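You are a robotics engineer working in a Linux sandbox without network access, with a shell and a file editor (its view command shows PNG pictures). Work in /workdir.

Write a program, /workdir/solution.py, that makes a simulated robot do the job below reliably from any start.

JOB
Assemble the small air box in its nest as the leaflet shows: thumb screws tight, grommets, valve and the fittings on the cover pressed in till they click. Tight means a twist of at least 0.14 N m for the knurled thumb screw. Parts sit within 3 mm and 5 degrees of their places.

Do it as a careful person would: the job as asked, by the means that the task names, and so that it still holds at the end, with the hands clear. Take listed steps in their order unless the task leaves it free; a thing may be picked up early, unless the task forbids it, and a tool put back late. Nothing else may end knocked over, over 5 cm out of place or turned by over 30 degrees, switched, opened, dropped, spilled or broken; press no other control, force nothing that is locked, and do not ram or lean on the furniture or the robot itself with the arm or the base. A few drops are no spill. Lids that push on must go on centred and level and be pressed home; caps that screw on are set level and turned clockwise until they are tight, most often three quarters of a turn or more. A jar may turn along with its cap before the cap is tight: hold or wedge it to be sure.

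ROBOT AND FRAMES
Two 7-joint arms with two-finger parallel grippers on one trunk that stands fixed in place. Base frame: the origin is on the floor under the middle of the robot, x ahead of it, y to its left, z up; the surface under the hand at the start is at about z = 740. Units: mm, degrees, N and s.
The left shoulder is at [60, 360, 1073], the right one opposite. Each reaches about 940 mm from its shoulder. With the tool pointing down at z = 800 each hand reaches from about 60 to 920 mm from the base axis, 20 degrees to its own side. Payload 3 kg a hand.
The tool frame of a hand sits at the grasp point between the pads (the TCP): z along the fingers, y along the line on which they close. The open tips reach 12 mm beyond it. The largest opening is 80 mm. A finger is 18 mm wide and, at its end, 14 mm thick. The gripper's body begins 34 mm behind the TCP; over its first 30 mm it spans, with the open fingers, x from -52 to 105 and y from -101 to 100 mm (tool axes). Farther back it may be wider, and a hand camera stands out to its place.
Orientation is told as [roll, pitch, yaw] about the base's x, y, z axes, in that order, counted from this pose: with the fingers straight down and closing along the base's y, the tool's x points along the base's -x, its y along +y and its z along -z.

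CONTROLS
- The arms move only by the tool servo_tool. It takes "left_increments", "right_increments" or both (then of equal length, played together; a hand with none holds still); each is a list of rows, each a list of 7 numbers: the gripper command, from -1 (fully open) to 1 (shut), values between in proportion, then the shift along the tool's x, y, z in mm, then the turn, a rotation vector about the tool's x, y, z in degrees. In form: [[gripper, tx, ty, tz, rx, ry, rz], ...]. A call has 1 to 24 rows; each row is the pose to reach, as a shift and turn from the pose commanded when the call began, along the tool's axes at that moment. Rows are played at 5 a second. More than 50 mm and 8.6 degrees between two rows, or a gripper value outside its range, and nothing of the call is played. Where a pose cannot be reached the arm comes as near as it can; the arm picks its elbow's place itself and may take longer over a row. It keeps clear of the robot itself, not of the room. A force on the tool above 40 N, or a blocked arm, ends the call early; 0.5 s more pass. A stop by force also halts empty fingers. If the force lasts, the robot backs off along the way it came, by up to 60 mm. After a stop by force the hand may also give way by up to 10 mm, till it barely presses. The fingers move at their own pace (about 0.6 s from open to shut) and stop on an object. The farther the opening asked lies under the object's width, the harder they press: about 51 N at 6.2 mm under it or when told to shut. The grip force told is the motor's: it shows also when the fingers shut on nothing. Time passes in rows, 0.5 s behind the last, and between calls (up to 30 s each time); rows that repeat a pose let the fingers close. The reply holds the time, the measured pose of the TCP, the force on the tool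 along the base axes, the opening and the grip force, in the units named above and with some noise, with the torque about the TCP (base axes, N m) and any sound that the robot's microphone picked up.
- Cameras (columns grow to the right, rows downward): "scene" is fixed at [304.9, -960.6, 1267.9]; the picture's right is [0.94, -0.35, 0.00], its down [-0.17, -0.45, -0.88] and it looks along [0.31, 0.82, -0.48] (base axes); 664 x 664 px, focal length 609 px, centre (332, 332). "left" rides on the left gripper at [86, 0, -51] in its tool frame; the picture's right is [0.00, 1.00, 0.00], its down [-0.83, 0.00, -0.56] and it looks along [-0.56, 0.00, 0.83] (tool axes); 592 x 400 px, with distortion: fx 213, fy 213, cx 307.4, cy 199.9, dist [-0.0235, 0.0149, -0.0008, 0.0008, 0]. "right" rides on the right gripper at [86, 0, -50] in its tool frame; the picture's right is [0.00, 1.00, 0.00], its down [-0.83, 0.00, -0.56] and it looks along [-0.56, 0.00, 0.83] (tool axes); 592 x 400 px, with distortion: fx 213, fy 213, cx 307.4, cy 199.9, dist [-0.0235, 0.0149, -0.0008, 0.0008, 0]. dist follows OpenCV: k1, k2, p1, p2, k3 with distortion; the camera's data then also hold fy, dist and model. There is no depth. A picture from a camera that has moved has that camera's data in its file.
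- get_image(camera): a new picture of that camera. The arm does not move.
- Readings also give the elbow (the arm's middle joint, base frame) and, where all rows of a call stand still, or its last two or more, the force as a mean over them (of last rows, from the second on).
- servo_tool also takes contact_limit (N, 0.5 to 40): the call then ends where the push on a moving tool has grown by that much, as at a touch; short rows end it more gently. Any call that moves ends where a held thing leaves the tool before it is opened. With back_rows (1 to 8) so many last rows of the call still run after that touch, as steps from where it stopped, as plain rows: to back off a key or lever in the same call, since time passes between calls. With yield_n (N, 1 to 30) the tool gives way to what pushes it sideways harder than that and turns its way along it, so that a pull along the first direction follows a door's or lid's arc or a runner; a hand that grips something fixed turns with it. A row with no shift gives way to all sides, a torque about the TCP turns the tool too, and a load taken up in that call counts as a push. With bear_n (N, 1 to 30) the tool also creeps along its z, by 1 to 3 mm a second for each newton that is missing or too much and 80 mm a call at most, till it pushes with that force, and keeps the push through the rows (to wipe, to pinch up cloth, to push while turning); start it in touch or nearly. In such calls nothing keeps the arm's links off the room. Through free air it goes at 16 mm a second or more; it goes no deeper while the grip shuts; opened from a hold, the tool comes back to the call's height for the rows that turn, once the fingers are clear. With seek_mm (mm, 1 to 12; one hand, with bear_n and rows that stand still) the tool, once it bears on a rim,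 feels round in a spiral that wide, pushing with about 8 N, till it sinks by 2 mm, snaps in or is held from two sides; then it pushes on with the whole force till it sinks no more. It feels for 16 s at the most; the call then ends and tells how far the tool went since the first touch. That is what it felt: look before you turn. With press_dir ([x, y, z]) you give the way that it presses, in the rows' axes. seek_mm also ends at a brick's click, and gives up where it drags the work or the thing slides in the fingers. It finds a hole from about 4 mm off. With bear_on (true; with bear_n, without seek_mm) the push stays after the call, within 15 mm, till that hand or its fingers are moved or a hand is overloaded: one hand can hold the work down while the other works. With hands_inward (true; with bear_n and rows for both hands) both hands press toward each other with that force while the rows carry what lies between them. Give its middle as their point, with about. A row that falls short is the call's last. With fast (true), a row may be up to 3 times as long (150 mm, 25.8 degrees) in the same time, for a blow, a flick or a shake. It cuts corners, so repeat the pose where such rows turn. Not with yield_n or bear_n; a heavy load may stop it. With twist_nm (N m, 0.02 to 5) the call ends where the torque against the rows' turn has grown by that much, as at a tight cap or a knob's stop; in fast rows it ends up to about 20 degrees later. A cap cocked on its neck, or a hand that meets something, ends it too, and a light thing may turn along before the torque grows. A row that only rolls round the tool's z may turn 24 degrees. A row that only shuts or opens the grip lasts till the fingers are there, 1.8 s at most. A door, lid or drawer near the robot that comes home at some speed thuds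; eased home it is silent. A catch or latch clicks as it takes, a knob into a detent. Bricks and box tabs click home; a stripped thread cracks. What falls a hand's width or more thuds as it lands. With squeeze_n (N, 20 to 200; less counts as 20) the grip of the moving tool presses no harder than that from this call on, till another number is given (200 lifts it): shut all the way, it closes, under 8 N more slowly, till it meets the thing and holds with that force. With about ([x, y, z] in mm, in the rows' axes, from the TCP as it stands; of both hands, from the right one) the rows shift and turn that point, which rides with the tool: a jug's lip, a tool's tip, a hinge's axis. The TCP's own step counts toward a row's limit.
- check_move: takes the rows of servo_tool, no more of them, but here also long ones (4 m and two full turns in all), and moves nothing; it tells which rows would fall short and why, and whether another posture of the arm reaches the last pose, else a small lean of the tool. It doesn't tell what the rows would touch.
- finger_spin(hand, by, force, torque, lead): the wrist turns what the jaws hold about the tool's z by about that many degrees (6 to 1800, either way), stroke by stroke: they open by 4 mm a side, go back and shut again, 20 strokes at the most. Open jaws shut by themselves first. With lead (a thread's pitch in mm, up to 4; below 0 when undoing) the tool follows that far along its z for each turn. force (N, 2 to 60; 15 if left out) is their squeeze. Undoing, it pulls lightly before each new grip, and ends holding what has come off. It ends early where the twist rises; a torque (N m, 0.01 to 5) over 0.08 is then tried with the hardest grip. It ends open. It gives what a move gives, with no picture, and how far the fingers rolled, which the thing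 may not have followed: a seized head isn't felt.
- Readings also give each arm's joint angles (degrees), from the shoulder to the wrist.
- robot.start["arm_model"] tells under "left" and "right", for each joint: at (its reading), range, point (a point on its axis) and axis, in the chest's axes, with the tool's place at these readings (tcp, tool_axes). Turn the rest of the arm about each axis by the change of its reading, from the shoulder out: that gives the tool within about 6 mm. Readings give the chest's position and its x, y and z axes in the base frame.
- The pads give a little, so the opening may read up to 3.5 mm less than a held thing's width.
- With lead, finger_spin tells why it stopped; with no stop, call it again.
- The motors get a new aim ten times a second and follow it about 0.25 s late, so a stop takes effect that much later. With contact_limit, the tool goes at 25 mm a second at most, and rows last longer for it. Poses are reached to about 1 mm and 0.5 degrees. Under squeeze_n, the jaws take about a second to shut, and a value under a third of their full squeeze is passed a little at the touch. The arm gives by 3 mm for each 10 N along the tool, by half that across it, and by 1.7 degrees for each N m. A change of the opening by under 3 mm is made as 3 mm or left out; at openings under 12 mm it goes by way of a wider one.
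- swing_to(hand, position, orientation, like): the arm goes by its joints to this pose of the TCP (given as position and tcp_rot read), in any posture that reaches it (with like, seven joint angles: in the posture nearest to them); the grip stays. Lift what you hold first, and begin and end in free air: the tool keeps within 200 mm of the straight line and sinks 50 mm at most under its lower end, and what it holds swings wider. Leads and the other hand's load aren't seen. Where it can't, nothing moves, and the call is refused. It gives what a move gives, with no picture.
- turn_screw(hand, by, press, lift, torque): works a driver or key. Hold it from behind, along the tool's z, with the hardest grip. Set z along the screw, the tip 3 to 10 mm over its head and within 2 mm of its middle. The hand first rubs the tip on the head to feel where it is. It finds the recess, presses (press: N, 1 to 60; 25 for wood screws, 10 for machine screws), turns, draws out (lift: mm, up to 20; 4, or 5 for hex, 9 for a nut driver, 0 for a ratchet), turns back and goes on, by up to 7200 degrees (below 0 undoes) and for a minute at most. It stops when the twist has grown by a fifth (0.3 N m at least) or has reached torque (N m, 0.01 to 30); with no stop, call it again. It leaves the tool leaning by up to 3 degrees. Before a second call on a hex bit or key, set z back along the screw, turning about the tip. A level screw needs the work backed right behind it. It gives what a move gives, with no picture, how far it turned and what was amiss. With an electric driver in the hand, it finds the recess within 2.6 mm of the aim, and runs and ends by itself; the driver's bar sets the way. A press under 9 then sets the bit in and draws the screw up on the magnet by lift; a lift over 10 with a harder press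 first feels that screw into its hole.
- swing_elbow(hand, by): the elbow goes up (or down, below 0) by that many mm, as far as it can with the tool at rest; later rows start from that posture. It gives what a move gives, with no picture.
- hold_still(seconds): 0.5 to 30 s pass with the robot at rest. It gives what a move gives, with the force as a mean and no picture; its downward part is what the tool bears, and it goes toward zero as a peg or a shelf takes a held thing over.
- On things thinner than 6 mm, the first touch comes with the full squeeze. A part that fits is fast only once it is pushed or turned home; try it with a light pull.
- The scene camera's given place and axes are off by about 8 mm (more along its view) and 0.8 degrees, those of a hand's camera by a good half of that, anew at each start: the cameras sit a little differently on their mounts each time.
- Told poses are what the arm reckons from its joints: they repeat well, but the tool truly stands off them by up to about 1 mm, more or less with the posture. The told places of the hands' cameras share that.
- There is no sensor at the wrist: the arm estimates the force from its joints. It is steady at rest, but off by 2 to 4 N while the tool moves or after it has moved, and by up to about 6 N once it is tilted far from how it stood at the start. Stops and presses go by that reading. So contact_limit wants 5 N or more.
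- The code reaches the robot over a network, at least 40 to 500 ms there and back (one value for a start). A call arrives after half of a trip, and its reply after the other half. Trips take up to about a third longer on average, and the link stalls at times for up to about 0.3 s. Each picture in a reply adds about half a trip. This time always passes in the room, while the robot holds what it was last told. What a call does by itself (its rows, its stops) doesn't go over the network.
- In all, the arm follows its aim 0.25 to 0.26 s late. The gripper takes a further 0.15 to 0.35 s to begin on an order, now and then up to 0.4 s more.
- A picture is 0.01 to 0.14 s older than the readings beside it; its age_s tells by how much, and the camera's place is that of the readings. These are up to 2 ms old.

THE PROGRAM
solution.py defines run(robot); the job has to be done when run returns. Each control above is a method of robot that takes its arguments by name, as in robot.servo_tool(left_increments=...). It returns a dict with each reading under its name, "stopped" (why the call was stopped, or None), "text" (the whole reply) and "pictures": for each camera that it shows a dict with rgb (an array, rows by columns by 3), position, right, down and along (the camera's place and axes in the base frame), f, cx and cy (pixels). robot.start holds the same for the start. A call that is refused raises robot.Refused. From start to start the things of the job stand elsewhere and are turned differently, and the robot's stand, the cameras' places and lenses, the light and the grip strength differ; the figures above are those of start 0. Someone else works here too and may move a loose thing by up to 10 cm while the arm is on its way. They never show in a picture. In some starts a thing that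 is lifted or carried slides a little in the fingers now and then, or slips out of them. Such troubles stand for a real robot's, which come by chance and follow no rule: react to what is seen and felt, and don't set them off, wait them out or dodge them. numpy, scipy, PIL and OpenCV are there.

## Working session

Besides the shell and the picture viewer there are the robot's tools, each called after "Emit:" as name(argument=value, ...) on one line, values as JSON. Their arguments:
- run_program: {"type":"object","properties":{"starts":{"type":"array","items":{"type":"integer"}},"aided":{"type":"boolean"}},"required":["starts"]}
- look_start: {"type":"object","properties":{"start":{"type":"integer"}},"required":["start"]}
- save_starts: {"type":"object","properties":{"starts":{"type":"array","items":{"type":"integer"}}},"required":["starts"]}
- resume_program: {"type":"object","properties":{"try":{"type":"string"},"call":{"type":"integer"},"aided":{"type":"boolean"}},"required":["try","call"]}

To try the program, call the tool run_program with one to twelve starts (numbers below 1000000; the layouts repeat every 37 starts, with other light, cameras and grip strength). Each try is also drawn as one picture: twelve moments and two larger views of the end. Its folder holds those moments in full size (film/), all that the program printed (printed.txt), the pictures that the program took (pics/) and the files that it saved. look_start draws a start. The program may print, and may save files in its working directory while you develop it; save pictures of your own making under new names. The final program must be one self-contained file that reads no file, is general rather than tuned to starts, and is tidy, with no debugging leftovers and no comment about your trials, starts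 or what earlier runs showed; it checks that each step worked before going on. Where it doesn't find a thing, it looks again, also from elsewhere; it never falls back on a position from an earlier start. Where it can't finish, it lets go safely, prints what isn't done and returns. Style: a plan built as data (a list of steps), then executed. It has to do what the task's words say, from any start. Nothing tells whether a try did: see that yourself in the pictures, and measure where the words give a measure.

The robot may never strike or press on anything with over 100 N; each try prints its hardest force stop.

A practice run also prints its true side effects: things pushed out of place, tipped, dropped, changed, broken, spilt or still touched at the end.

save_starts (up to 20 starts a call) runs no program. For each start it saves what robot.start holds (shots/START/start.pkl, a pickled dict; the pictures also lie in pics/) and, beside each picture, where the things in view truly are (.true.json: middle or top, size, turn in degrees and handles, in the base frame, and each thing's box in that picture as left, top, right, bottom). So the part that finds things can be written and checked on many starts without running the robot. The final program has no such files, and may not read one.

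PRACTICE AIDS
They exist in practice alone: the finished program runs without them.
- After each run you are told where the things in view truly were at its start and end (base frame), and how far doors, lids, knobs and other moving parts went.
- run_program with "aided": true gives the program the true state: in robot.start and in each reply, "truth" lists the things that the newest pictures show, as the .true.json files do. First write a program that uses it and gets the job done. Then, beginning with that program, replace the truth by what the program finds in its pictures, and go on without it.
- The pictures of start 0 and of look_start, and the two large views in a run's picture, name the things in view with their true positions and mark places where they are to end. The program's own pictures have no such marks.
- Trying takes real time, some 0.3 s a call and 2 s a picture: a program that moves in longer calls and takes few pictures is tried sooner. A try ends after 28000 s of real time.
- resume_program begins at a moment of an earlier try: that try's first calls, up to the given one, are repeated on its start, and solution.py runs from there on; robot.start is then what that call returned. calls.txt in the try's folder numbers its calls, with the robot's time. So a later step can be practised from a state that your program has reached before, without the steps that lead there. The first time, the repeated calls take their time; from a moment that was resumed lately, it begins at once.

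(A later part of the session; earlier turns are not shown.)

```bash
cd /workdir; cat src/50_find.py; cat src/28_hand.py
```

```text
# ------------------------------------------------------------- finding things

# A colour: red, green and blue as shares of the largest, their tolerance, and the range of the largest.
COLOURS = {
    "blue": ((0.36, 0.54, 1), 0.27, 0.0, 2.0),
    "black": ((1, 1, 1), 0.3, 0.0, 0.68),
    "orange": ((1, 0.5, 0.3), 0.22, 0.2, 2.0),
    "red": ((1, 0.33, 0.28), 0.24, 0.15, 2.0),
    "yellow": ((1, 0.78, 0.36), 0.27, 0.15, 2.0),
    "green": ((0.35, 1, 0.5), 0.38, 0.1, 2.0),
    "rubber": ((0.95, 0.95, 1), 0.3, 0.0, 0.72),
    "grey": ((0.93, 0.95, 1), 0.36, 0.0, 2.0),
}
BENCH = (260, 1040, -680, 680)      # where things may lie: the least and greatest x and y


def has_colour(colours, name):
    hue, tolerance, darkest, lightest = COLOURS[name]
    r, g, b = np.moveaxis(colours, -1, 0)
    value = np.maximum(np.maximum(r, g), b)
    miss = sum(((channel + 0.05) / (value + 0.05) - share) ** 2 for channel, share in zip((r, g, b), hue))
    return (miss < tolerance ** 2) & (value >= darkest) & (value <= lightest)


def lattice(box, heights, step):
    return np.stack(np.meshgrid(np.arange(box[0], box[1], step), np.arange(box[2], box[3], step), heights,
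                                indexing="ij"), -1).astype("f4")


def vote(views, points, test):
    """For each point, the share of the views near it in which test(view, pixels) gives 1; -1 abstains."""
    shape, points = points.shape[:-1], points.reshape(-1, 3)
    yes, asked = np.zeros(len(points)), np.full(len(points), 0.25)
    for view in views:
        distance = np.linalg.norm(points - view.eye.astype("f4"), axis=1)
        i = np.flatnonzero(distance < 380)
        uv = view.project(points[i])
        shown = sample(view.free, uv, cv2.INTER_NEAREST) > 0
        i, answers = i[shown], test(view, uv[shown])
        yes[i] += (answers > 0) * (200 / distance[i]) ** 2
        asked[i] += (answers >= 0) * (200 / distance[i]) ** 2
    return (yes / asked).reshape(shape)


def peaks(values, size, least):
    """The indices of the local maxima, the highest first."""
    at = np.argwhere((values == ndimage.maximum_filter(values, size)) & (values > least))
    return at[np.argsort(-values[tuple(at.T)])]


def nearest_views(thing, views, count=6, others=()):
    """The views that show a thing best."""
    def worth(view):
        points = skin[view.shows(skin)]
        for other in others:
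            points = points[~other.hides(points, view.eye)]
        return (len(points) / len(skin)) ** 0.5 / np.linalg.norm(view.eye - thing.middle)

    skin = thing.skin[::len(thing.shape.skin) // 40]
    worths = {view: worth(view) for view in views if np.linalg.norm(view.eye - thing.middle) < 420}
    return [v for v in sorted(worths, key=worths.get, reverse=True)[:count] if worths[v] > 0.3 * max(worths.values())]


LARGE = {"housing": ("black", 50), "cover": ("black", 10), "grid": ("black", 5), "filter": ("orange", 20)}


def flat_guesses(kind, views, box=BENCH, step=3.5):
    """Poses at which a large thing, flat on the table, would cover a patch of its colour."""
    colour, height = LARGE[kind]
    shape, points = SHAPES[kind], lattice(box, [TABLE + height], step)
    seen = vote(views, points, lambda view, uv: has_colour(view.colours(uv), colour))[..., 0].astype("f4")
    half, yaws, match = int(shape.radius / step) + 5, np.arange(0, 180, 4.0), []
    for yaw in yaws:
        cells = np.round(shape.skin[shape.skin_colours == ""] @ turn(Z, yaw).T / step).astype(int) + half
        inside = np.zeros((2 * half + 1,) * 2, "u1")
        inside[cells[:, 0], cells[:, 1]] = 1
        around = cv2.dilate(inside, np.ones((7, 7), "u1")) - inside
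        match.append(cv2.filter2D(seen, -1, inside / inside.sum() - around / around.sum(), borderType=cv2.BORDER_CONSTANT))
    return [flat(*points[i, j, 0, :2], TABLE, yaws[np.argmax([m[i, j] for m in match])] + flip)
            for i, j in peaks(np.max(match, 0), 21, 0.05)[:4] for flip in (0, 180)]


def find_large(kind, views, others):
    guesses = [Thing(kind, SHAPES[kind], pose) for pose in flat_guesses(kind, views)]
    return max((fit(t, nearest_views(t, views, 4), others, (9, 7, 5, 4, 3, 2), RESTING) for t in guesses),
               key=lambda t: t.score, default=None)


def find_station(views):
    """The housing in its nest and the trays behind it. The cameras' mounts are corrected on them."""
    def blue_behind(pose):
        return vote(views, place(pose, SHAPES["trays"].skin[::9]), lambda v, uv: has_colour(v.colours(uv), "blue")).mean()

    pose = max(flat_guesses("housing", views), key=blue_behind, default=np.eye(4))
    station = [Thing(kind, SHAPES[kind], pose) for kind in ("housing", "trays")]
    if blue_behind(pose) < 0.2:
        return station
    near = [v for v in views if np.linalg.norm(station[1].skin[::9] - v.eye, axis=1).min() < 270
            or np.linalg.norm(station[0].middle - v.eye) < 270]
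    calibrate(station, near)
    return [fit(t, nearest_views(t, near, 8), station, (2, 1.5), RESTING) for t in station]


def find_leaflet(views, station):
    """The leaflet, which stands behind the trays."""
    guess = Thing("leaflet", SHAPES["leaflet"], station @ flat(0, 240, 0))
    near = [v for v in views if np.linalg.norm(v.eye - place(guess.pose, 40 * Z)) < 330]
    near = sorted(near, key=lambda v: -len(seen_edges(guess, v)[0]))[:6]
    return max((fit(guess.at(guess.pose @ flat(x, y, 0)), near, (), (8, 6, 4, 3, 2, 1.5), RESTING)
                for x in range(-28, 29, 7) for y in range(-12, 13, 6)), key=lambda t: t.score)


SCENERY = ("leaflet", "room")
SMALL = {"cap": "red", "valve": "red", "bung": "yellow", "bush": "yellow", "elbow": "green", "straightener": "grey",
         "grommet": "rubber", "screw": "grey", "baffle": "grey", "sensor": "grey"}
LIKELY, CLEAR = 0.3, 0.37       # the scores at which a part is worth a close look, and at which that look bears it out
SURE = {"grommet": 0.58, "screw": 0.42, "sensor": 0.4}      # those at which no better one is sought, if not 0.5
NOT_ROUND = ("baffle", "elbow", "sensor")
LYING = {"screw": (75, 90), "bush": (80, 90), "grommet": (67, 90), "bung": (62, 98)}       # the tilts at which a part rests on its side, if not only at 90


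def covered(view, things, colour=None):
    """Where the things' pieces (those of one colour, if given) lie in the picture."""
    mask = np.zeros(view.rgb.shape[:2], "u1")
    for thing in things:
        for piece in (p for p in thing.shape.solids if colour is None or (p.colour or "") == colour):
            points = place(thing.pose, piece.wire)
            ahead = (points - view.eye) @ view.pose[:3, 2] > 5
            if ahead.any():
                cv2.fillConvexPoly(mask, cv2.convexHull(np.round(view.project(points[ahead])).astype("i4")), 1)
    return mask


def strange(view, known):
    """1 where the picture shows neither the bare table nor a known thing, 0 where it does, -1 where it can't tell."""
    def morph(mask, how, size):
        return cv2.morphologyEx(mask.astype("u1"), how, cv2.getStructuringElement(cv2.MORPH_ELLIPSE, (size, size))) > 0

    colours, edges = view.colours(), view.edges()
    blue, bright = has_colour(colours, "blue"), ~has_colour(colours, "grey")
    trays = covered(view, [t for t in known if t.kind == "trays"])
    plain = covered(view, [t for t in known if t.kind in ("housing", "cover", "grid", *SCENERY)], "")
    rest = covered(view, [t for t in known if t.kind not in ("trays", "housing", "cover", "grid", *SCENERY)]) \
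        | covered(view, known, "card")
    sharp = (np.hypot(edges[..., 0], edges[..., 1]) > 0.035) & ~morph(trays | plain | rest, cv2.MORPH_DILATE, 9)
    dark = has_colour(colours, "rubber") & morph(sharp, cv2.MORPH_DILATE, 11)
    odd = np.where(trays, ~blue, bright | dark | morph(sharp, cv2.MORPH_CLOSE, 11))
    odd = morph(odd & ~(blue & morph(trays, cv2.MORPH_DILATE, 7)), cv2.MORPH_OPEN, 5)
    hidden = morph(plain, cv2.MORPH_DILATE, 3) & ~(bright & odd) | morph(rest, cv2.MORPH_DILATE, 5)
    return np.where(hidden, -1, odd).astype("i2")


def spots(kind, points, weights):
    """The middles of the places where the weights gather, the fullest first."""
    reach, weights = min(SHAPES[kind].radius, 40), weights.copy()
    cells = ((points[:, :2] - points[:, :2].min(0, initial=1e9)) / 3 + 0.5).astype(int)
    while weights.sum() > 1:
        mass = np.zeros(cells.max(0) + 1, "f4")
        np.maximum.at(mass, tuple(cells.T), weights)
        mass = cv2.GaussianBlur(mass, (0, 0), reach / 9, borderType=cv2.BORDER_CONSTANT)[tuple(cells.T)]
        if mass.max() < 0.04:
            return
        middle = points[np.argmax(mass)]
        share = weights * (1 - np.sum((points - middle)[:, :2] ** 2, 1) / reach ** 2).clip(1e-9)
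        yield share @ points / share.sum()
        weights[np.linalg.norm((points - middle)[:, :2], axis=1) < 0.7 * reach] = 0


def sphere(count):
    k = np.arange(count) + 0.5
    return turn(Z, 137.508 * k) @ turn(Y, np.degrees(np.arccos(1 - 2 * k / count)))


@functools.cache
def turns_of(kind):
    """Ways in which a part may lie, the upright one first, and the weights of its edges as seen from all round."""
    shape, yaws = SHAPES[kind], turn(Z, np.arange(0, 360, 6 if kind == "baffle" else 22.5))
    if kind == "baffle":
        turns = yaws[:30]
    elif kind in NOT_ROUND:
        turns = np.concatenate([yaws, (sphere(44)[:, None] @ yaws).reshape(-1, 3, 3)])
    else:
        tilts = (10, 20) if kind in ("cap", "straightener") else LYING.get(kind, [90])
        turns = np.concatenate([[np.eye(3), turn(Y, 180)], sphere(70), *(turn(Z, np.arange(0, 360, 12)) @ turn(Y, a) for a in tilts)])
    eyes = sphere(200)[:, :, 2]
    weights = np.zeros((len(eyes), len(shape.points)), "f4")
    for row, eye in zip(weights, eyes):
        i, silhouette = shape.outline(shape.middle + 200 * eye)
        row[i] = shape.lengths[i] * np.where(silhouette, 1.0, 0.6)
    return turns, eyes, weights


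def guesses_near(kind, centre, floor, views):
    """Poses near a point, between the table and a floor, that put a part's edges on the views' edges; the best first."""
    shape, (turns, eyes, table) = SHAPES[kind], turns_of(kind)
    wide, middle = 3 * round(min(0.45 * shape.radius, 18) / 3), shape.skin.mean(0)
    offsets = (shape.points - middle) @ np.swapaxes(turns, 1, 2)
    tangents = shape.tangents @ np.swapaxes(turns, 1, 2)
    bottom = floor - 21 if floor > TABLE + 21 else TABLE - 2
    shifts = lattice((-wide, wide + 1) * 2, np.arange(bottom + 5, floor + 30, 3) - centre[2], 3).reshape(-1, 3)
    lowest = centre[2] + shifts[:, 2] + offsets[..., 2].min(1)[:, None]
    possible = (lowest > bottom) & (lowest < floor + 3)
    shifts, possible = shifts[possible.any(0)], possible[:, possible.any(0)]
    hits, total = np.zeros(possible.shape, "f4"), np.full((len(turns), 1), 15.0)
    for view in views:
        weights = table[np.argmax((view.eye - centre) @ turns @ eyes.T, axis=1)]
        h, i = np.nonzero(weights)
        uv = view.project(centre + offsets[h, i])
        along = view.project(centre + offsets[h, i] + 0.1 * tangents[h, i]) - uv
        slant = np.round(np.arctan2(along[:, 0], -along[:, 1]) * 8 / np.pi).astype(int) % 8
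        moves = np.round(view.project(centre + shifts) - view.project(centre)).astype(int)
        low, high = np.floor(uv.min(0)) + moves.min(0), np.ceil(uv.max(0)) + moves.max(0) + 1
        if (high - low).max() > 500:
            continue
        contrast = view.edges(np.dstack(np.meshgrid(*map(np.arange, low, high))))
        size = np.hypot(contrast[..., :1], contrast[..., 1:])
        contrast = cv2.GaussianBlur(contrast * size / (size ** 2 + FAINT ** 2), (0, 0), 0.9)
        strength = contrast @ np.array([(np.cos(a), np.sin(a)) for a in np.arange(8) * np.pi / 4], "f4").T
        strides = 8 * np.array([1, strength.shape[1]])
        cells, cell = np.unique(np.round(uv - low).astype(int) @ strides + slant, return_inverse=True)
        moves, move = np.unique(moves @ strides, return_inverse=True)
        template = sparse.csr_matrix((weights[h, i], (h, cell)), (len(turns), len(cells)))
        strength = np.maximum(strength, 0.5 * strength)
        hits += np.hstack([template @ strength.take(cells[:, None] + moves[k:k + 32]) for k in range(0, len(moves), 32)])[:, move]
        total += weights.sum(1, keepdims=True)
    merits, guesses = possible * hits / total, []
    worth = merits.max(1) * total[:, 0] ** 0.2
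    while len(guesses) < 5 and worth.max() > 0:
        h = np.argmax(worth * (turns[:, 2, 2] > 0.999) if not guesses else worth)
        guesses.append(Thing(kind, shape, frame(centre + shifts[np.argmax(merits[h])] - turns[h] @ middle, turns[h]), merits[h].max()))
        worth[(angle(turns[:, :, 2], turns[h, :, 2]) < 25) & ((kind not in NOT_ROUND) | (angle(turns[:, :, 0], turns[h, :, 0]) < 25))] = 0
    return [t for t in guesses if t.score > max(0.7 * merits.max(), 0.1)]


def guesses_in_holes(kind, centre, others):
    """The part standing in a hole near a point, as deep as it goes."""
    shape = SHAPES[kind]
    for other, hole in ((t, h) for t in others if t.kind == "trays" for h in t.shape.holes):
        at = hole.high.mean(0)
        if np.linalg.norm((place(other.pose, at) - centre)[:2]) < 0.5 * shape.radius + 5:
            for yaw in (0, 90, 180, 270) if kind in NOT_ROUND else (0,):
                poses = (flat(*at[:2], z, yaw) for z in np.arange(2, at[2] - 4))
                for pose in itertools.islice((T for T in poses if not other.shape.blocks(place(T, shape.skin), 0.5).any()), 1):
                    yield Thing(kind, shape, other.pose @ pose)


def judged(thing, views, others, relief):
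    """The thing, its score lowered if little of it shows, if its colour is wrong, or if it couldn't lie so."""
    right = seen = 0
    for view in views:
        points, normals = thing.skin[::3], thing.shape.skin_normals[::3] @ thing.pose[:3, :3].T
        keep = (np.sum(normals * unit(view.eye - points), 1) > 0.3) & view.shows(points)
        for other in others:
            keep[keep] = ~other.hides(points[keep], view.eye)
        colours, own = view.colours(view.project(points[keep])), thing.shape.skin_colours[::3][keep]
        right += np.where(own == "blue", has_colour(colours, "blue"), has_colour(colours, SMALL[thing.kind])).sum()
        seen += keep.sum()
    sunk = np.any([thing.skin[:, 2] < TABLE - 2.5] + [o.shape.blocks(place(inverse(o.pose), thing.skin), 2) for o in others], 0)
    afloat = np.min(thing.skin[:, 2] - relief.at(thing.skin, 2))
    colour, shown = right / (seen + 1), seen / max(len(views), 1) / len(thing.shape.skin[::3])
    thing.score *= min(1, colour / 0.65) * min(1, shown / 0.16) ** 0.5 * np.exp(-8 * sunk.mean() - max(afloat - 3, 0) / 15)
    return thing


def at_rest(thing, views, others, relief):
    """The thing in a nearby pose in which it could rest on a level floor, if the views bear that out."""
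    axis, found = thing.pose[:3, 2], [thing]
    for lean in (a for a in (0, 180, *LYING.get(thing.kind, [90])) if abs(a - tilt(thing.pose)) < 18):
        across = unit(np.cross(Z, axis + 1e-6 * X))
        rest = thing.at(twisted(thing.pose, turn(across, lean - tilt(thing.pose)), thing.middle))
        drop = np.min(rest.skin[:, 2] - relief.at(rest.skin))
        for aside in (0, -3, 3) if thing.kind in ("screw", "bush") and 0 < lean < 180 else (0,):
            guess = rest.at(shifted(rest.pose, aside * across - drop * Z * (abs(drop) < 4)))
            found.append(judged(fit(guess, views, others, (3, 2, 2, 1.5), RESTING if abs(drop) < 4 else LEVEL),
                                views, others, relief))
    return max(found, key=lambda t: t.score * (0.83 if t is thing else 1))


def best_near(kind, centre, views, known, relief):
    """A part's best pose near a point."""
    probe = Thing(kind, SHAPES[kind], frame(centre - SHAPES[kind].middle + 6 * Z))
    others = [t for t in known if np.linalg.norm(t.middle - centre) < t.shape.radius + 50]
    views = nearest_views(probe, views, 6, others)
    guesses = guesses_near(kind, centre, min(relief.at(centre, 12), centre[2] + 8), views[:4])
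    found = [fit(t, views, others, (4, 3, 2, 1.5)) for t in guesses] \
        + [fit(t, views, others, (2, 1.5), LEVEL) for t in guesses_in_holes(kind, centre, others)]
    best = max((judged(t, views, others, relief) for t in found), key=lambda t: t.score, default=probe)
    return at_rest(best, views, others, relief) if best.score > 0.2 else best


def find_small(wanted, views, known, box, refuted=()):
    """The small parts in a region, but for the refuted ones; wanted tells how many of each kind there are at most."""
    def mark(view, uv):
        return sample(marks[view], uv, cv2.INTER_NEAREST)

    def coloured(view, uv):
        return np.where(mark(view, uv) > 0, has_colour(view.colours(uv), SMALL[kind]), mark(view, uv))

    relief, points = Relief(known), lattice(box, [7, 13, 20, 45], 3.0)
    points[..., 2] += relief.at(points) * (1, 1, 1, 0) + (0, 0, 0, TABLE)      # the last is for a screw on its tip
    points = points[(points[..., 2] > relief.at(points)) & (Relief(t for t in known if t.kind in SCENERY).at(points) == TABLE)]
    marks, found = {view: strange(view, known) for view in views}, []
    points = points[vote(views, points, mark) > 0.3]
    for kind in (k for k in wanted if wanted[k]):
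        tries = wanted[kind] + (8 if kind in ("sensor", "baffle", "elbow") else 20)
        guesses, best = [], []
        for centre in itertools.islice(spots(kind, points, vote(views, points, coloured) ** 3 * np.where(points[:, 2] == TABLE + 45, 3 * (kind == "screw"), 1)), tries):
            guesses.append(best_near(kind, centre, views, known + found, relief))
            best = []
            for thing in sorted(guesses, key=lambda t: -t.score):
                if thing.score > LIKELY and all(np.linalg.norm(t.middle - thing.middle) > 11 for t in found + best + [t for t in refuted if t.kind == kind]):
                    best.append(thing)
            if sum(t.score > SURE.get(kind, 0.5) for t in best) >= wanted[kind]:
                break
        for thing in best[:wanted[kind]]:
            found.append(thing)
            points = points[thing.shape.depth(place(inverse(thing.pose), points)) < -7]
    return found


# ------------------------------------------------------- the hand and its room

CAMERA = np.array([86.2, 0, -50.4])     # in the tool frame
TIP = 12.0                              # how far the fingers reach beyond the TCP


def finger_boxes(opening):
    """The fingers as boxes (low corner, high corner) in the tool frame."""
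    return np.array([((-x, y0, z0), (x, y1, z1))
                     for x, inner, outer, z0, z1 in ((9, 0, 14, -6, TIP), (10, 4, 20, -16, -6), (10.5, 8, 27, -34, -16))
                     for y0, y1 in ((opening / 2 + inner, opening / 2 + outer), (-opening / 2 - outer, -opening / 2 - inner))])


def box_points(box, step):
    points = np.stack(np.meshgrid(*(np.linspace(a, b, int(np.ceil((b - a) / step)) + 1) for a, b in zip(*box))), -1)
    return points[np.any((points == box[0]) | (points == box[1]), -1)]


@functools.cache
def finger_points(opening):
    return np.vstack([box_points(box, 3.0 if box[1, 2] == TIP else 5.0) for box in finger_boxes(opening)])


BODY = np.vstack([box_points(box, step) for box, step in (        # the gripper's body, the camera and the wrist
    (((-16, -92, -41), (16, 92, -34)), 11), (((-21, -101, -100), (21, 101, -49)), 14),
    (((-52, -15, -68), (-30, 15, -44)), 12), (((70, -15, -58), (86, 15, -44)), 12), (((86, -15, -78), (99, 15, -53)), 12),
    (((32, -8, -100), (74, 8, -72)), 14), (((-44, -88, -165), (44, 88, -118)), 32), (((-52, -52, -270), (52, 52, -185)), 35))])


class Relief:
    """The height of the highest thing over each square millimetre of the bench."""

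    def __init__(self, things=(), corner=(100, -900), heights=None):
        self.corner = np.array(corner)
        self.heights = np.full((1100, 1900), TABLE, "f4") if heights is None else heights
        self._grown = {0: self.heights}
        for thing in things:
            for piece in thing.shape.solids:
                self.add(piece, thing.pose)

    def near(self, point, things=(), reach=330):
        """The part of the relief around a point, with more things in it."""
        low = np.maximum(np.round(point[:2] - self.corner).astype(int) - reach, 0)
        return Relief(things, self.corner + low, self.heights[low[0]:, low[1]:][:2 * reach, :2 * reach].copy())

    def add(self, piece, pose):
        corners = place(pose, np.vstack([piece.low, piece.high]))[:, :2] - self.corner
        (i0, j0), (i1, j1) = np.clip([corners.min(0), corners.max(0) + 2], 0, self.heights.shape).astype(int)
        normals = piece.normals @ pose[:3, :3].T
        x, y = np.ogrid[i0:i1, j0:j1]
        top, bottom = np.full((i1 - i0, j1 - j0), np.inf), -np.inf
        for (a, b, c), offset in zip(normals, piece.offsets + normals @ pose[:3, 3]):
            z = (offset - a * (x + self.corner[0]) - b * (y + self.corner[1])) / (c if abs(c) > 1e-6 else 1e-6)
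            top, bottom = (np.minimum(top, z), bottom) if c >= -1e-6 else (top, np.maximum(bottom, z))
        self.heights[i0:i1, j0:j1] = np.maximum(self.heights[i0:i1, j0:j1], np.where(top >= bottom, top, TABLE))

    def grown(self, within):
        """The greatest heights within so many mm."""
        if within not in self._grown:
            self._grown[within] = cv2.dilate(self.heights, np.ones((2 * within + 1,) * 2, "u1"))
        return self._grown[within]

    def at(self, points, within=0):
        i, j = ((points[..., k] - self.corner[k] + 0.5).astype("i4").clip(0, self.heights.shape[k] - 1) for k in (0, 1))
        return self.grown(within)[i, j]

    def spare(self, poses, points, within):
        """For each pose, how far the points that ride on it stay above the relief."""
        spare, points = np.zeros(len(poses)), np.c_[points, np.ones(len(points))].T.astype("f4")
        poses = shifted(poses, -np.r_[self.corner, 0]).astype("f4")
        for first in range(0, len(poses), 100):
            x, y, z = (poses[first:first + 100, k] @ points for k in range(3))
            below = cv2.remap(self.grown(within), y, x, cv2.INTER_NEAREST, borderMode=cv2.BORDER_REPLICATE)
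            spare[first:first + 100] = np.min(z - below, 1)
        return spare

    def crowding(self, poses, points, grades):
        """For each pose, the price of the first grade (mm beside, mm below, price) that the points keep."""
        prices, i = np.full(len(poses), np.inf), np.arange(len(poses))
        i = i[self.spare(poses, points[::11], grades[-1][0]) > grades[-1][1]]
        for beside, below, price in reversed(grades):
            i = i[self.spare(poses[i], points, beside) > below]
            prices[i] = price
        return prices


BODY_GRADES = ((12, 6, 0), (8, 3.5, 0.4), (4, 1.5, 1.5))
FINGER_GRADES = ((4, 1.4, 0), (2, 0.9, 0.5), (1, 0.7, 1.5), (0, 0.3, 4))
```

```bash
cd /workdir; cat src/30_view.py; cat /tmp/small_old.txt | tail -5; ps aux | grep python | head
```

```text
# ------------------------------------------------------------------ pictures

def sample(image, uv, how=cv2.INTER_LINEAR):
    """The image's values at pixel positions (0 outside it)."""
    at = np.asarray(uv, "f4").reshape(-1, 2)
    padded = np.pad(at, ((0, -len(at) % 256 or 256), (0, 0))).reshape(-1, 256, 2)
    values = cv2.remap(image, padded, None, how).reshape(-1, *image.shape[2:])
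    return values[:len(at)].reshape(uv.shape[:-1] + image.shape[2:])


class Rig:
    """The corrections to an arm's told places: of its camera on the tool, and of the tool in the room."""

    def __init__(self):
        self.mount, self.offset = np.eye(4), np.zeros(3)


class View:
    """A picture from a hand's camera, with the told pose of the tool."""

    def __init__(self, picture, rig, tool, opening):
        self.rgb, self.rig, self.tool, self.opening = picture["rgb"], rig, tool, opening
        u, _, vt = np.linalg.svd(np.array([picture[k] for k in ("right", "down", "along")], float).T)
        self.camera = frame(CAMERA, tool[:3, :3].T @ u @ vt)
        self.f = np.array([picture["f"], picture.get("fy", picture["f"])], float)
        self.centre = np.array([picture["cx"], picture["cy"]], float)
        self.dist = np.array(picture.get("dist", [0] * 5), float)
        self._edges = self._free = self._colours = None

    @property
    def pose(self):
        pose = self.tool @ self.camera @ self.rig.mount
        pose[:3, 3] += self.rig.offset
        return pose

    @property
    def eye(self):
        return self.pose[:3, 3]

    def from_tool(self, squash=1.0):
        """The same view in the frame of the camera's hand, whose jaws may squash things to a share of their width."""
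        view = copy.copy(self)
        view.tool = frame(-self.rig.offset, np.diag([1, squash, 1]))
        return view

    def project(self, points):
        pose = self.pose
        q = (points - pose[:3, 3]) @ pose[:3, :3]
        z = np.maximum(q[..., 2], 1e-3)
        x, y = np.clip(q[..., 0] / z, -2.5, 2.5), np.clip(q[..., 1] / z, -2.5, 2.5)
        k1, k2, p1, p2, k3 = self.dist
        r2 = x * x + y * y
        radial = 1 + r2 * (k1 + r2 * (k2 + r2 * k3))
        return np.stack([x * radial + 2 * p1 * x * y + p2 * (r2 + 2 * x * x),
                         y * radial + p1 * (r2 + 2 * y * y) + 2 * p2 * x * y], -1) * self.f + self.centre

    @property
    def free(self):
        """Where the picture is not covered by the camera's own hand."""
        if self._free is None:
            covered = np.ones(self.rgb.shape[:2], "u1")
            covered[1:352, 1:-1] = 0
            for box in finger_boxes(self.opening):
                corners = self.from_tool().project(np.array(list(itertools.product(*box.T))))
                cv2.fillConvexPoly(covered, cv2.convexHull(np.round(corners).astype("i4")), 1)
            self._free = 1 - cv2.dilate(covered, np.ones((5, 5), "u1"))
        return self._free

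    def shows(self, points):
        return sample(self.free, self.project(points), cv2.INTER_NEAREST) > 0

    def edges(self, uv=None):
        """The relative contrast at pixels, as a vector at twice the gradient's angle."""
        if self._edges is None:
            image = cv2.GaussianBlur(self.rgb.astype("f4"), (0, 0), 0.6)
            gx, gy = (cv2.Scharr(image, -1, *d, scale=1 / 32) for d in ((1, 0), (0, 1)))
            doubled = np.dstack([(gx * gx - gy * gy).mean(2), (2 * gx * gy).mean(2)])
            level = cv2.blur(image.mean(2), (5, 5)) + 60
            doubled /= (np.sqrt(np.hypot(doubled[..., 0], doubled[..., 1]) + 1e-6) * level)[..., None]
            self._edges = (doubled * 1e4).astype("i2")
        return (self._edges if uv is None else sample(self._edges, uv)) * np.float32(1e-4)

    def colours(self, uv=None):
        """The colours at pixels, relative to the bare table in the same light."""
        if self._colours is None:
            image = cv2.GaussianBlur(self.rgb.astype("f4"), (0, 0), 0.7)
            grey = image[:260:4, ::4].reshape(-1, 3)
            grey = grey[grey.min(1) >= min(0.72, np.percentile(grey.min(1) / (grey.max(1) + 1), 90)) * grey.max(1)]
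            image /= np.median(grey[grey.sum(1) >= np.percentile(grey.sum(1), 60)], 0) + 1
            light = cv2.morphologyEx(cv2.blur(image.max(2), (5, 5)), cv2.MORPH_CLOSE, np.ones((51, 51), "u1"))
            self._colours = (160 * image / cv2.blur(light, (15, 15)).clip(0.65, 1.2)[..., None]).clip(0, 255).astype("u1")
        return (self._colours if uv is None else sample(self._colours, uv)) / np.float32(160)


FAINT = 0.02        # the relative contrast at which an edge counts half


@dataclass(eq=False)
class Thing:
    kind: str
    shape: Shape
    pose: np.ndarray
    score: float = 0.0

    @property
    def middle(self):
        return place(self.pose, self.shape.middle)

    @property
    def skin(self):
        return place(self.pose, self.shape.skin)

    def at(self, pose):
        return Thing(self.kind, self.shape, pose, self.score)

    def hides(self, points, eye):
        back = inverse(self.pose)
        sight, middle = unit(points - eye), self.middle - eye
        near = np.flatnonzero((np.linalg.norm(np.cross(sight, middle), axis=1) < self.shape.radius)
                              & (np.linalg.norm(points - eye, axis=1) > np.linalg.norm(middle) - self.shape.radius))
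        hidden = np.zeros(len(points), bool)
        hidden[near] = self.shape.hides(place(back, points[near]), place(back, eye))
        return hidden


def seen_edges(thing, view, others=()):
    """The thing's edge samples that a view should show, and the weight of each."""
    i, silhouette = thing.shape.outline(place(inverse(thing.pose), view.eye))
    points = place(thing.pose, thing.shape.points[i])
    keep = view.shows(points)
    for other in others:
        keep[keep] = ~other.hides(points[keep], view.eye)
    return i[keep], (thing.shape.lengths[i] * np.where(silhouette, 1.0, 0.6))[keep]


def edge_pixels(thing, view, i):
    """Edge samples as points, pixels, normals in the picture and pixels per mm along those normals."""
    points = place(thing.pose, thing.shape.points[i])
    uv = view.project(points)
    slopes = np.stack([view.project(points + 0.1 * axis) - uv for axis in (X, Y, Z)], -1) * 10
    along = unit(np.einsum("nij,nj->ni", slopes, thing.shape.tangents[i] @ thing.pose[:3, :3].T))
    normals = np.c_[-along[:, 1], along[:, 0]]
    return points, uv, normals, np.einsum("ni,nij->nj", normals, slopes)


def doubled(normals):
    return np.stack([normals[..., 0] ** 2 - normals[..., 1] ** 2, 2 * normals[..., 0] * normals[..., 1]], -1)


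def match_edges(thing, view, i, reach):
    """Looks for each edge sample across its line: its point, pixels per mm, offset in pixels and strength."""
    points, uv, normals, slopes = edge_pixels(thing, view, i)
    steps = np.arange(-np.ceil(reach) - 1, np.ceil(reach) + 2)
    contrast = np.sum(view.edges(uv[:, None] + normals[:, None] * steps[:, None])
                      * doubled(normals)[:, None], -1).clip(0)
    before, here, after = contrast[:, :-2], contrast[:, 1:-1], contrast[:, 2:]
    strength = np.where((here >= before) & (here > after), here ** 2 / (here ** 2 + FAINT ** 2), 0)
    offsets = steps[1:-1] + 0.5 * (after - before) / np.maximum(2 * here - before - after, 1e-6)
    best = np.argmax(strength * (0.3 + here) / (1 + (offsets / (0.6 * reach)) ** 2), axis=1)
    rows = np.arange(len(i))
    return points, slopes, offsets[rows, best].clip(-reach - 1, reach + 1), strength[rows, best]


def robust_solve(J, offsets, weights, scale, prior, wish=0.0):
    """Least squares with outliers weighed down; prior is each unknown's stiffness toward its wish."""
    x = np.zeros(J.shape[1])
    for _ in range(3):
        w = weights / (1 + ((offsets - J @ x) / scale) ** 2) ** 2
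        x = np.linalg.solve(J.T @ (J * w[:, None]) + np.diag(prior), J.T @ (w * offsets) + prior * wish)
    return x


def motion_rows(points, slopes, about):
    """Pixels per mm of shift and per degree of turn about a point."""
    return np.c_[slopes, np.radians(np.cross(points - about, slopes))]


def nudged(T, x, about):
    return shifted(twisted(T, turn(unit(x[3:]), np.linalg.norm(x[3:])), about), x[:3])


ANY_WAY = np.array([1, 1, 1, 0.1, 0.1, 0.1]) * 0.3      # stiffness against shifts and turns in a fit
LEVEL = np.array([0.3, 0.3, 0.3, 1e9, 1e9, 0.03])
RESTING = np.array([0.3, 0.3, 1e9, 1e9, 1e9, 0.03])
SLIDING = np.array([1, 1, 1e9, 1e9, 1e9, 1])
NEARLY = np.array([3, 3, 10, 1e9, 1e9, 3])
IN_JAWS = np.array([6, 3, 1.5, 1, 0.15, 1])             # in the tool frame


def fit(thing, views, others=(), reaches=(6, 4, 3, 2, 1.5), stiff=ANY_WAY, anchor=None):
    """The thing moved onto the edges in the views, and drawn toward the anchor's pose if there is one.
    Its score is the share of its edges that are there."""
    thing = thing.at(thing.pose)
    others = [o for o in others if o is not thing]
    seen = looked_from = None
    for reach in reaches:
        if seen is None or gap(looked_from, thing.pose)[0] > 3 or gap(looked_from, thing.pose)[1] > 4:
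            seen, looked_from = [(v, *seen_edges(thing, v, others)) for v in views], thing.pose
            seen = [s for s in seen if len(s[1]) > 5]
        if not seen:
            thing.score = 0.0
            return thing
        points, slopes, offsets, strength = map(np.concatenate,
                                                zip(*(match_edges(thing, v, i, reach) for v, i, _ in seen)))
        weights = np.concatenate([w for _, _, w in seen])
        J = motion_rows(points, slopes, thing.middle)
        wish = np.r_[anchor.middle - thing.middle, rotvec(anchor.pose[:3, :3] @ thing.pose[:3, :3].T)] if anchor else 0.0
        x = robust_solve(J, offsets, weights * strength, max(0.7 * reach, 1.0), stiff, wish)
        thing.pose = nudged(thing.pose, x, thing.middle)
    thing.score = np.sum(weights * strength * np.exp(-0.5 * ((offsets - J @ x) / 0.8) ** 2)) / (weights.sum() + 15)
    return thing


def pad_edges():
    """Edges of the dark pads on the open fingers, in the tool frame."""
    lines = np.array([((9, 41.5, 9.4), (9, 47, 9.4)), ((9, 49.1, -4), (9, 49.1, 7)),
                      ((-9, 41.5, -5.2), (-9, 46.5, -5.2)), ((6, 48.2, -5.6), (-7, 48.2, -5.6))])
    a, b = np.concatenate([lines, lines * (1, -1, 1)]).transpose(1, 0, 2)
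    points = a + (b - a) * np.linspace(0, 1, 5)[:, None, None]
    return Thing("pads", SimpleNamespace(points=points.reshape(-1, 3), tangents=np.tile(unit(b - a), (5, 1))), np.eye(4))


def calibrate(things, views, reaches=(18, 15, 12, 10, 8, 6, 5, 5, 4, 3, 2, 2, 1.5)):
    """Fits things that rest on the table as one, together with the rigs of the views, which also show the pads."""
    rigs, about, pads = list(dict.fromkeys(v.rig for v in views)), things[0].middle, pad_edges()
    prior = np.concatenate([RESTING] + [[15.0] * 3 + [300.0] * 3 + [150.0] * 3] * len(rigs))
    seen = [(t, v, *seen_edges(t, v, [o for o in things if o is not t])) for t in things for v in views]
    seen, on_pads = [s for s in seen if len(s[2]) > 20], []
    for rig in rigs:
        view = next(v for v in views if v.rig is rig).from_tool()
        view.rgb, view._edges = sum(v.rgb / np.float32(sum(w.rig is rig for w in views)) for v in views if v.rig is rig), None
        on_pads.append((pads, view, np.arange(len(pads.shape.points)), 100))
    for reach in reaches:
        rows = []
        for thing, view, i, weights in seen + on_pads * (reach < 6):
            if thing is pads:
                view.tool = frame(-view.rig.offset)
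            points, slopes, offsets, strength = match_edges(thing, view, i, reach)
            J, k = np.zeros((len(i), len(prior))), 6 + 9 * rigs.index(view.rig)
            J[:, k:k + 6] = -motion_rows(place(inverse(view.pose), points), slopes @ view.pose[:3, :3], 0)
            if thing is not pads:
                J[:, :6], J[:, k + 6:k + 9] = motion_rows(points, slopes, about), -slopes
            rows.append((J, offsets, weights * strength))
        wish = np.concatenate([np.zeros(6)] + [-np.r_[rig.mount[:3, 3], rotvec(rig.mount[:3, :3]), rig.offset] for rig in rigs])
        x = robust_solve(*map(np.concatenate, zip(*rows)), max(0.7 * reach, 1.0), prior, wish)
        for thing in things:
            thing.pose = nudged(thing.pose, x[:6], about)
        for rig, step in zip(rigs, x[6:].reshape(-1, 9)):
            rig.mount, rig.offset = rig.mount @ nudged(np.eye(4), step[:6], np.zeros(3)), rig.offset + step[6:]
    for view in views:
        view._free = None
agent     9779  0.0  0.0   4320  2600 ?        S    23:55   0:00 grep python
```

```bash
cd /workdir; cat runs/03[2-9]*/log.txt runs/04*/log.txt 2>/dev/null | grep -a 'stopped:' | sed 's/^\[[^]]*\] *//; s/[0-9.]\+/N/g' | sort | uniq -c | sort -rn | head -20; cat tools/sum.py; ls runs | tail -20; grep -a -A28 'STEP 19 ' runs/032_start83/log.txt | head -90
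```

```text
     14 stopped: the twist at the wrist rose to the torque asked for
     10 stopped: stopped in row N (left hand): the force on the tool passed its limit at N N (the readings are from after the stop); the commanded pose is now the measured one
      9 stopped: stopped in row N (right hand): the force on the tool passed its limit at N N (the readings are from after the stop); the commanded pose is now the measured one
      7 stopped: stopped in row N (left hand): it sank and bears again, or is held from two sides; the commanded pose is now the measured one
      6 stopped: stopped in row N (left hand): the held thing left the tool; the commanded pose is now the measured one
      5 stopped: stopped in row N (right hand): it sank and bears again, or is held from two sides; the commanded pose is now the measured one
      4 stopped: stopped in row N (right hand): the torque grew by the amount asked; the commanded pose is now the measured one
      4 stopped: stopped in row N (right hand): the held thing left the tool; the commanded pose is now the measured one
      4 stopped: stopped in row N (left hand): the torque grew by the amount asked; the commanded pose is now the measured one
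      4 !! fit_part: the left arm stopped: stopped in row N (left hand): the held thing left the tool; the commanded pose is now the measured one
      2 !! fit_part: the right arm stopped: stopped in row N (right hand): the held thing left the tool; the commanded pose is now the measured one
      1 stopped: it has come off its thread and is still held
import sys,glob,re
for d in sorted(glob.glob(f'/workdir/runs/{sys.argv[1]}_start*'),key=lambda d:int(d.split('start')[1])):
    s=int(d.split('start')[1]); out=[]; step=''; n=dict(peck=0,over=0,swing=0,down=0)
    try: L=open(d+'/log.txt').read().split('\n')
    except: continue
    for l in L:
        m=re.search(r'STEP (\d+) (\w+) (\w*)',l)
        if m: step=f'{m[1]}{m[3][:4]}'
        c=l[1:].split(' ')[0]
        if '!!' in l: out.append(f'{step}@{c} '+re.sub(r'^\w+: ','',l.split('!! ')[1]))
        elif 'REFUTED' in l: out.append(f'{step}@{c} REF')
        elif 'heard' in l and 'snap' not in l: out.append(f'{step}@{c} '+l.split(']')[1].strip())
        elif 'out of reach' in l or 'left the tool' in l: out.append(f'{step}@{c} '+('reach' if 'reach' in l else 'LEFT'))
        n['over']+='look over' in l; n['swing']+='swing' in l; n['down']+='set_down' in l
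    print(f'== {s} (L{s%37}) at {step} {L[-2][:14] if len(L)>1 else ""} over{n["over"]} swing{n["swing"]} down{n["down"]}:',' | '.join(out))
029_start0
030_start1
031_start1
032_start105
032_start110
032_start74
032_start77
032_start79
032_start81
032_start83
032_start90
033_start77
034_start77
035_start77
036_start77
037_start105
038_start105
039_start105
040_start105
041_start0
[734 1231s] STEP 19 fit_part screw try 1 cpu 79
[735 1231s]       swing_elbow
[738 1240s]       swing_elbow
[739 1242s]       swing_elbow
[745 1255s]   measured screw[747.8  21.8 765.2] t0 s0.60 local [-71.8 188.   25.2] moved 0.5 0 (was s0.52)
[745 1255s]   way L w21/35 d0y-45-u0y-75 t0 (0.1/0.1)
[746 1255s]       swing_elbow
[752 1268s]     feel 0.5 z787.5 xy[-0.2 -0.3] 
[753 1269s]     grip True w20.4/21.3 gf36.3
[755 1271s]     load [-0.1  0.2 -0.3] [-0.3  0.7  0. ] s0.64 w20.4 gf36.4
[755 1271s]   insert
[758 1275s]     load [-0.  -0.   0.2] [ 0.3  0.6 -0. ] s0.57 w20.4 gf36.6
[758 1275s]     sighted cover [ 0.8 -0.3  0.2] -0.2 s0.49 n1
[765 1285s]     feel 0.1 z849.1 xy[ 0.3 -0.8] 
[767 1288s]   released at [70.8 77.6 65.4] tilt 0.5
[768 1288s] STEP 20 run_down screw try 1 cpu 82
[770 1290s]     sighted cover [ 0.6 -0.4  0.3] -0.2 s0.51 n1
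[774 1296s]     feel -0.2 z845.7 xy[-0.3  0.1] 
[775 1298s]     grip True w20.4/21.3 gf38.4
[777 1364s]     spin 1130.0 z843.8
[778 1364s]      stopped: the twist at the wrist rose to the torque asked for
[778 1432s]     spin 852.0 z842.0
[780 1434s] STEP 21 fit_part screw try 1 cpu 82
[782 1436s]       swing_elbow
[790 1455s]   measured screw[748.1 -26.6 764.9] t0 s0.60 local [-23.5 188.4  24.9] moved 0.5 0 (was s0.51)
[790 1455s]   way R w21/35 d0y-30-d0y105 t0 (0.1/0.1)
[791 1455s]       swing_elbow
[792 1457s]       swing_elbow
[798 1467s]     feel 0.3 z787.0 xy[-0.1 -0.2] 
```

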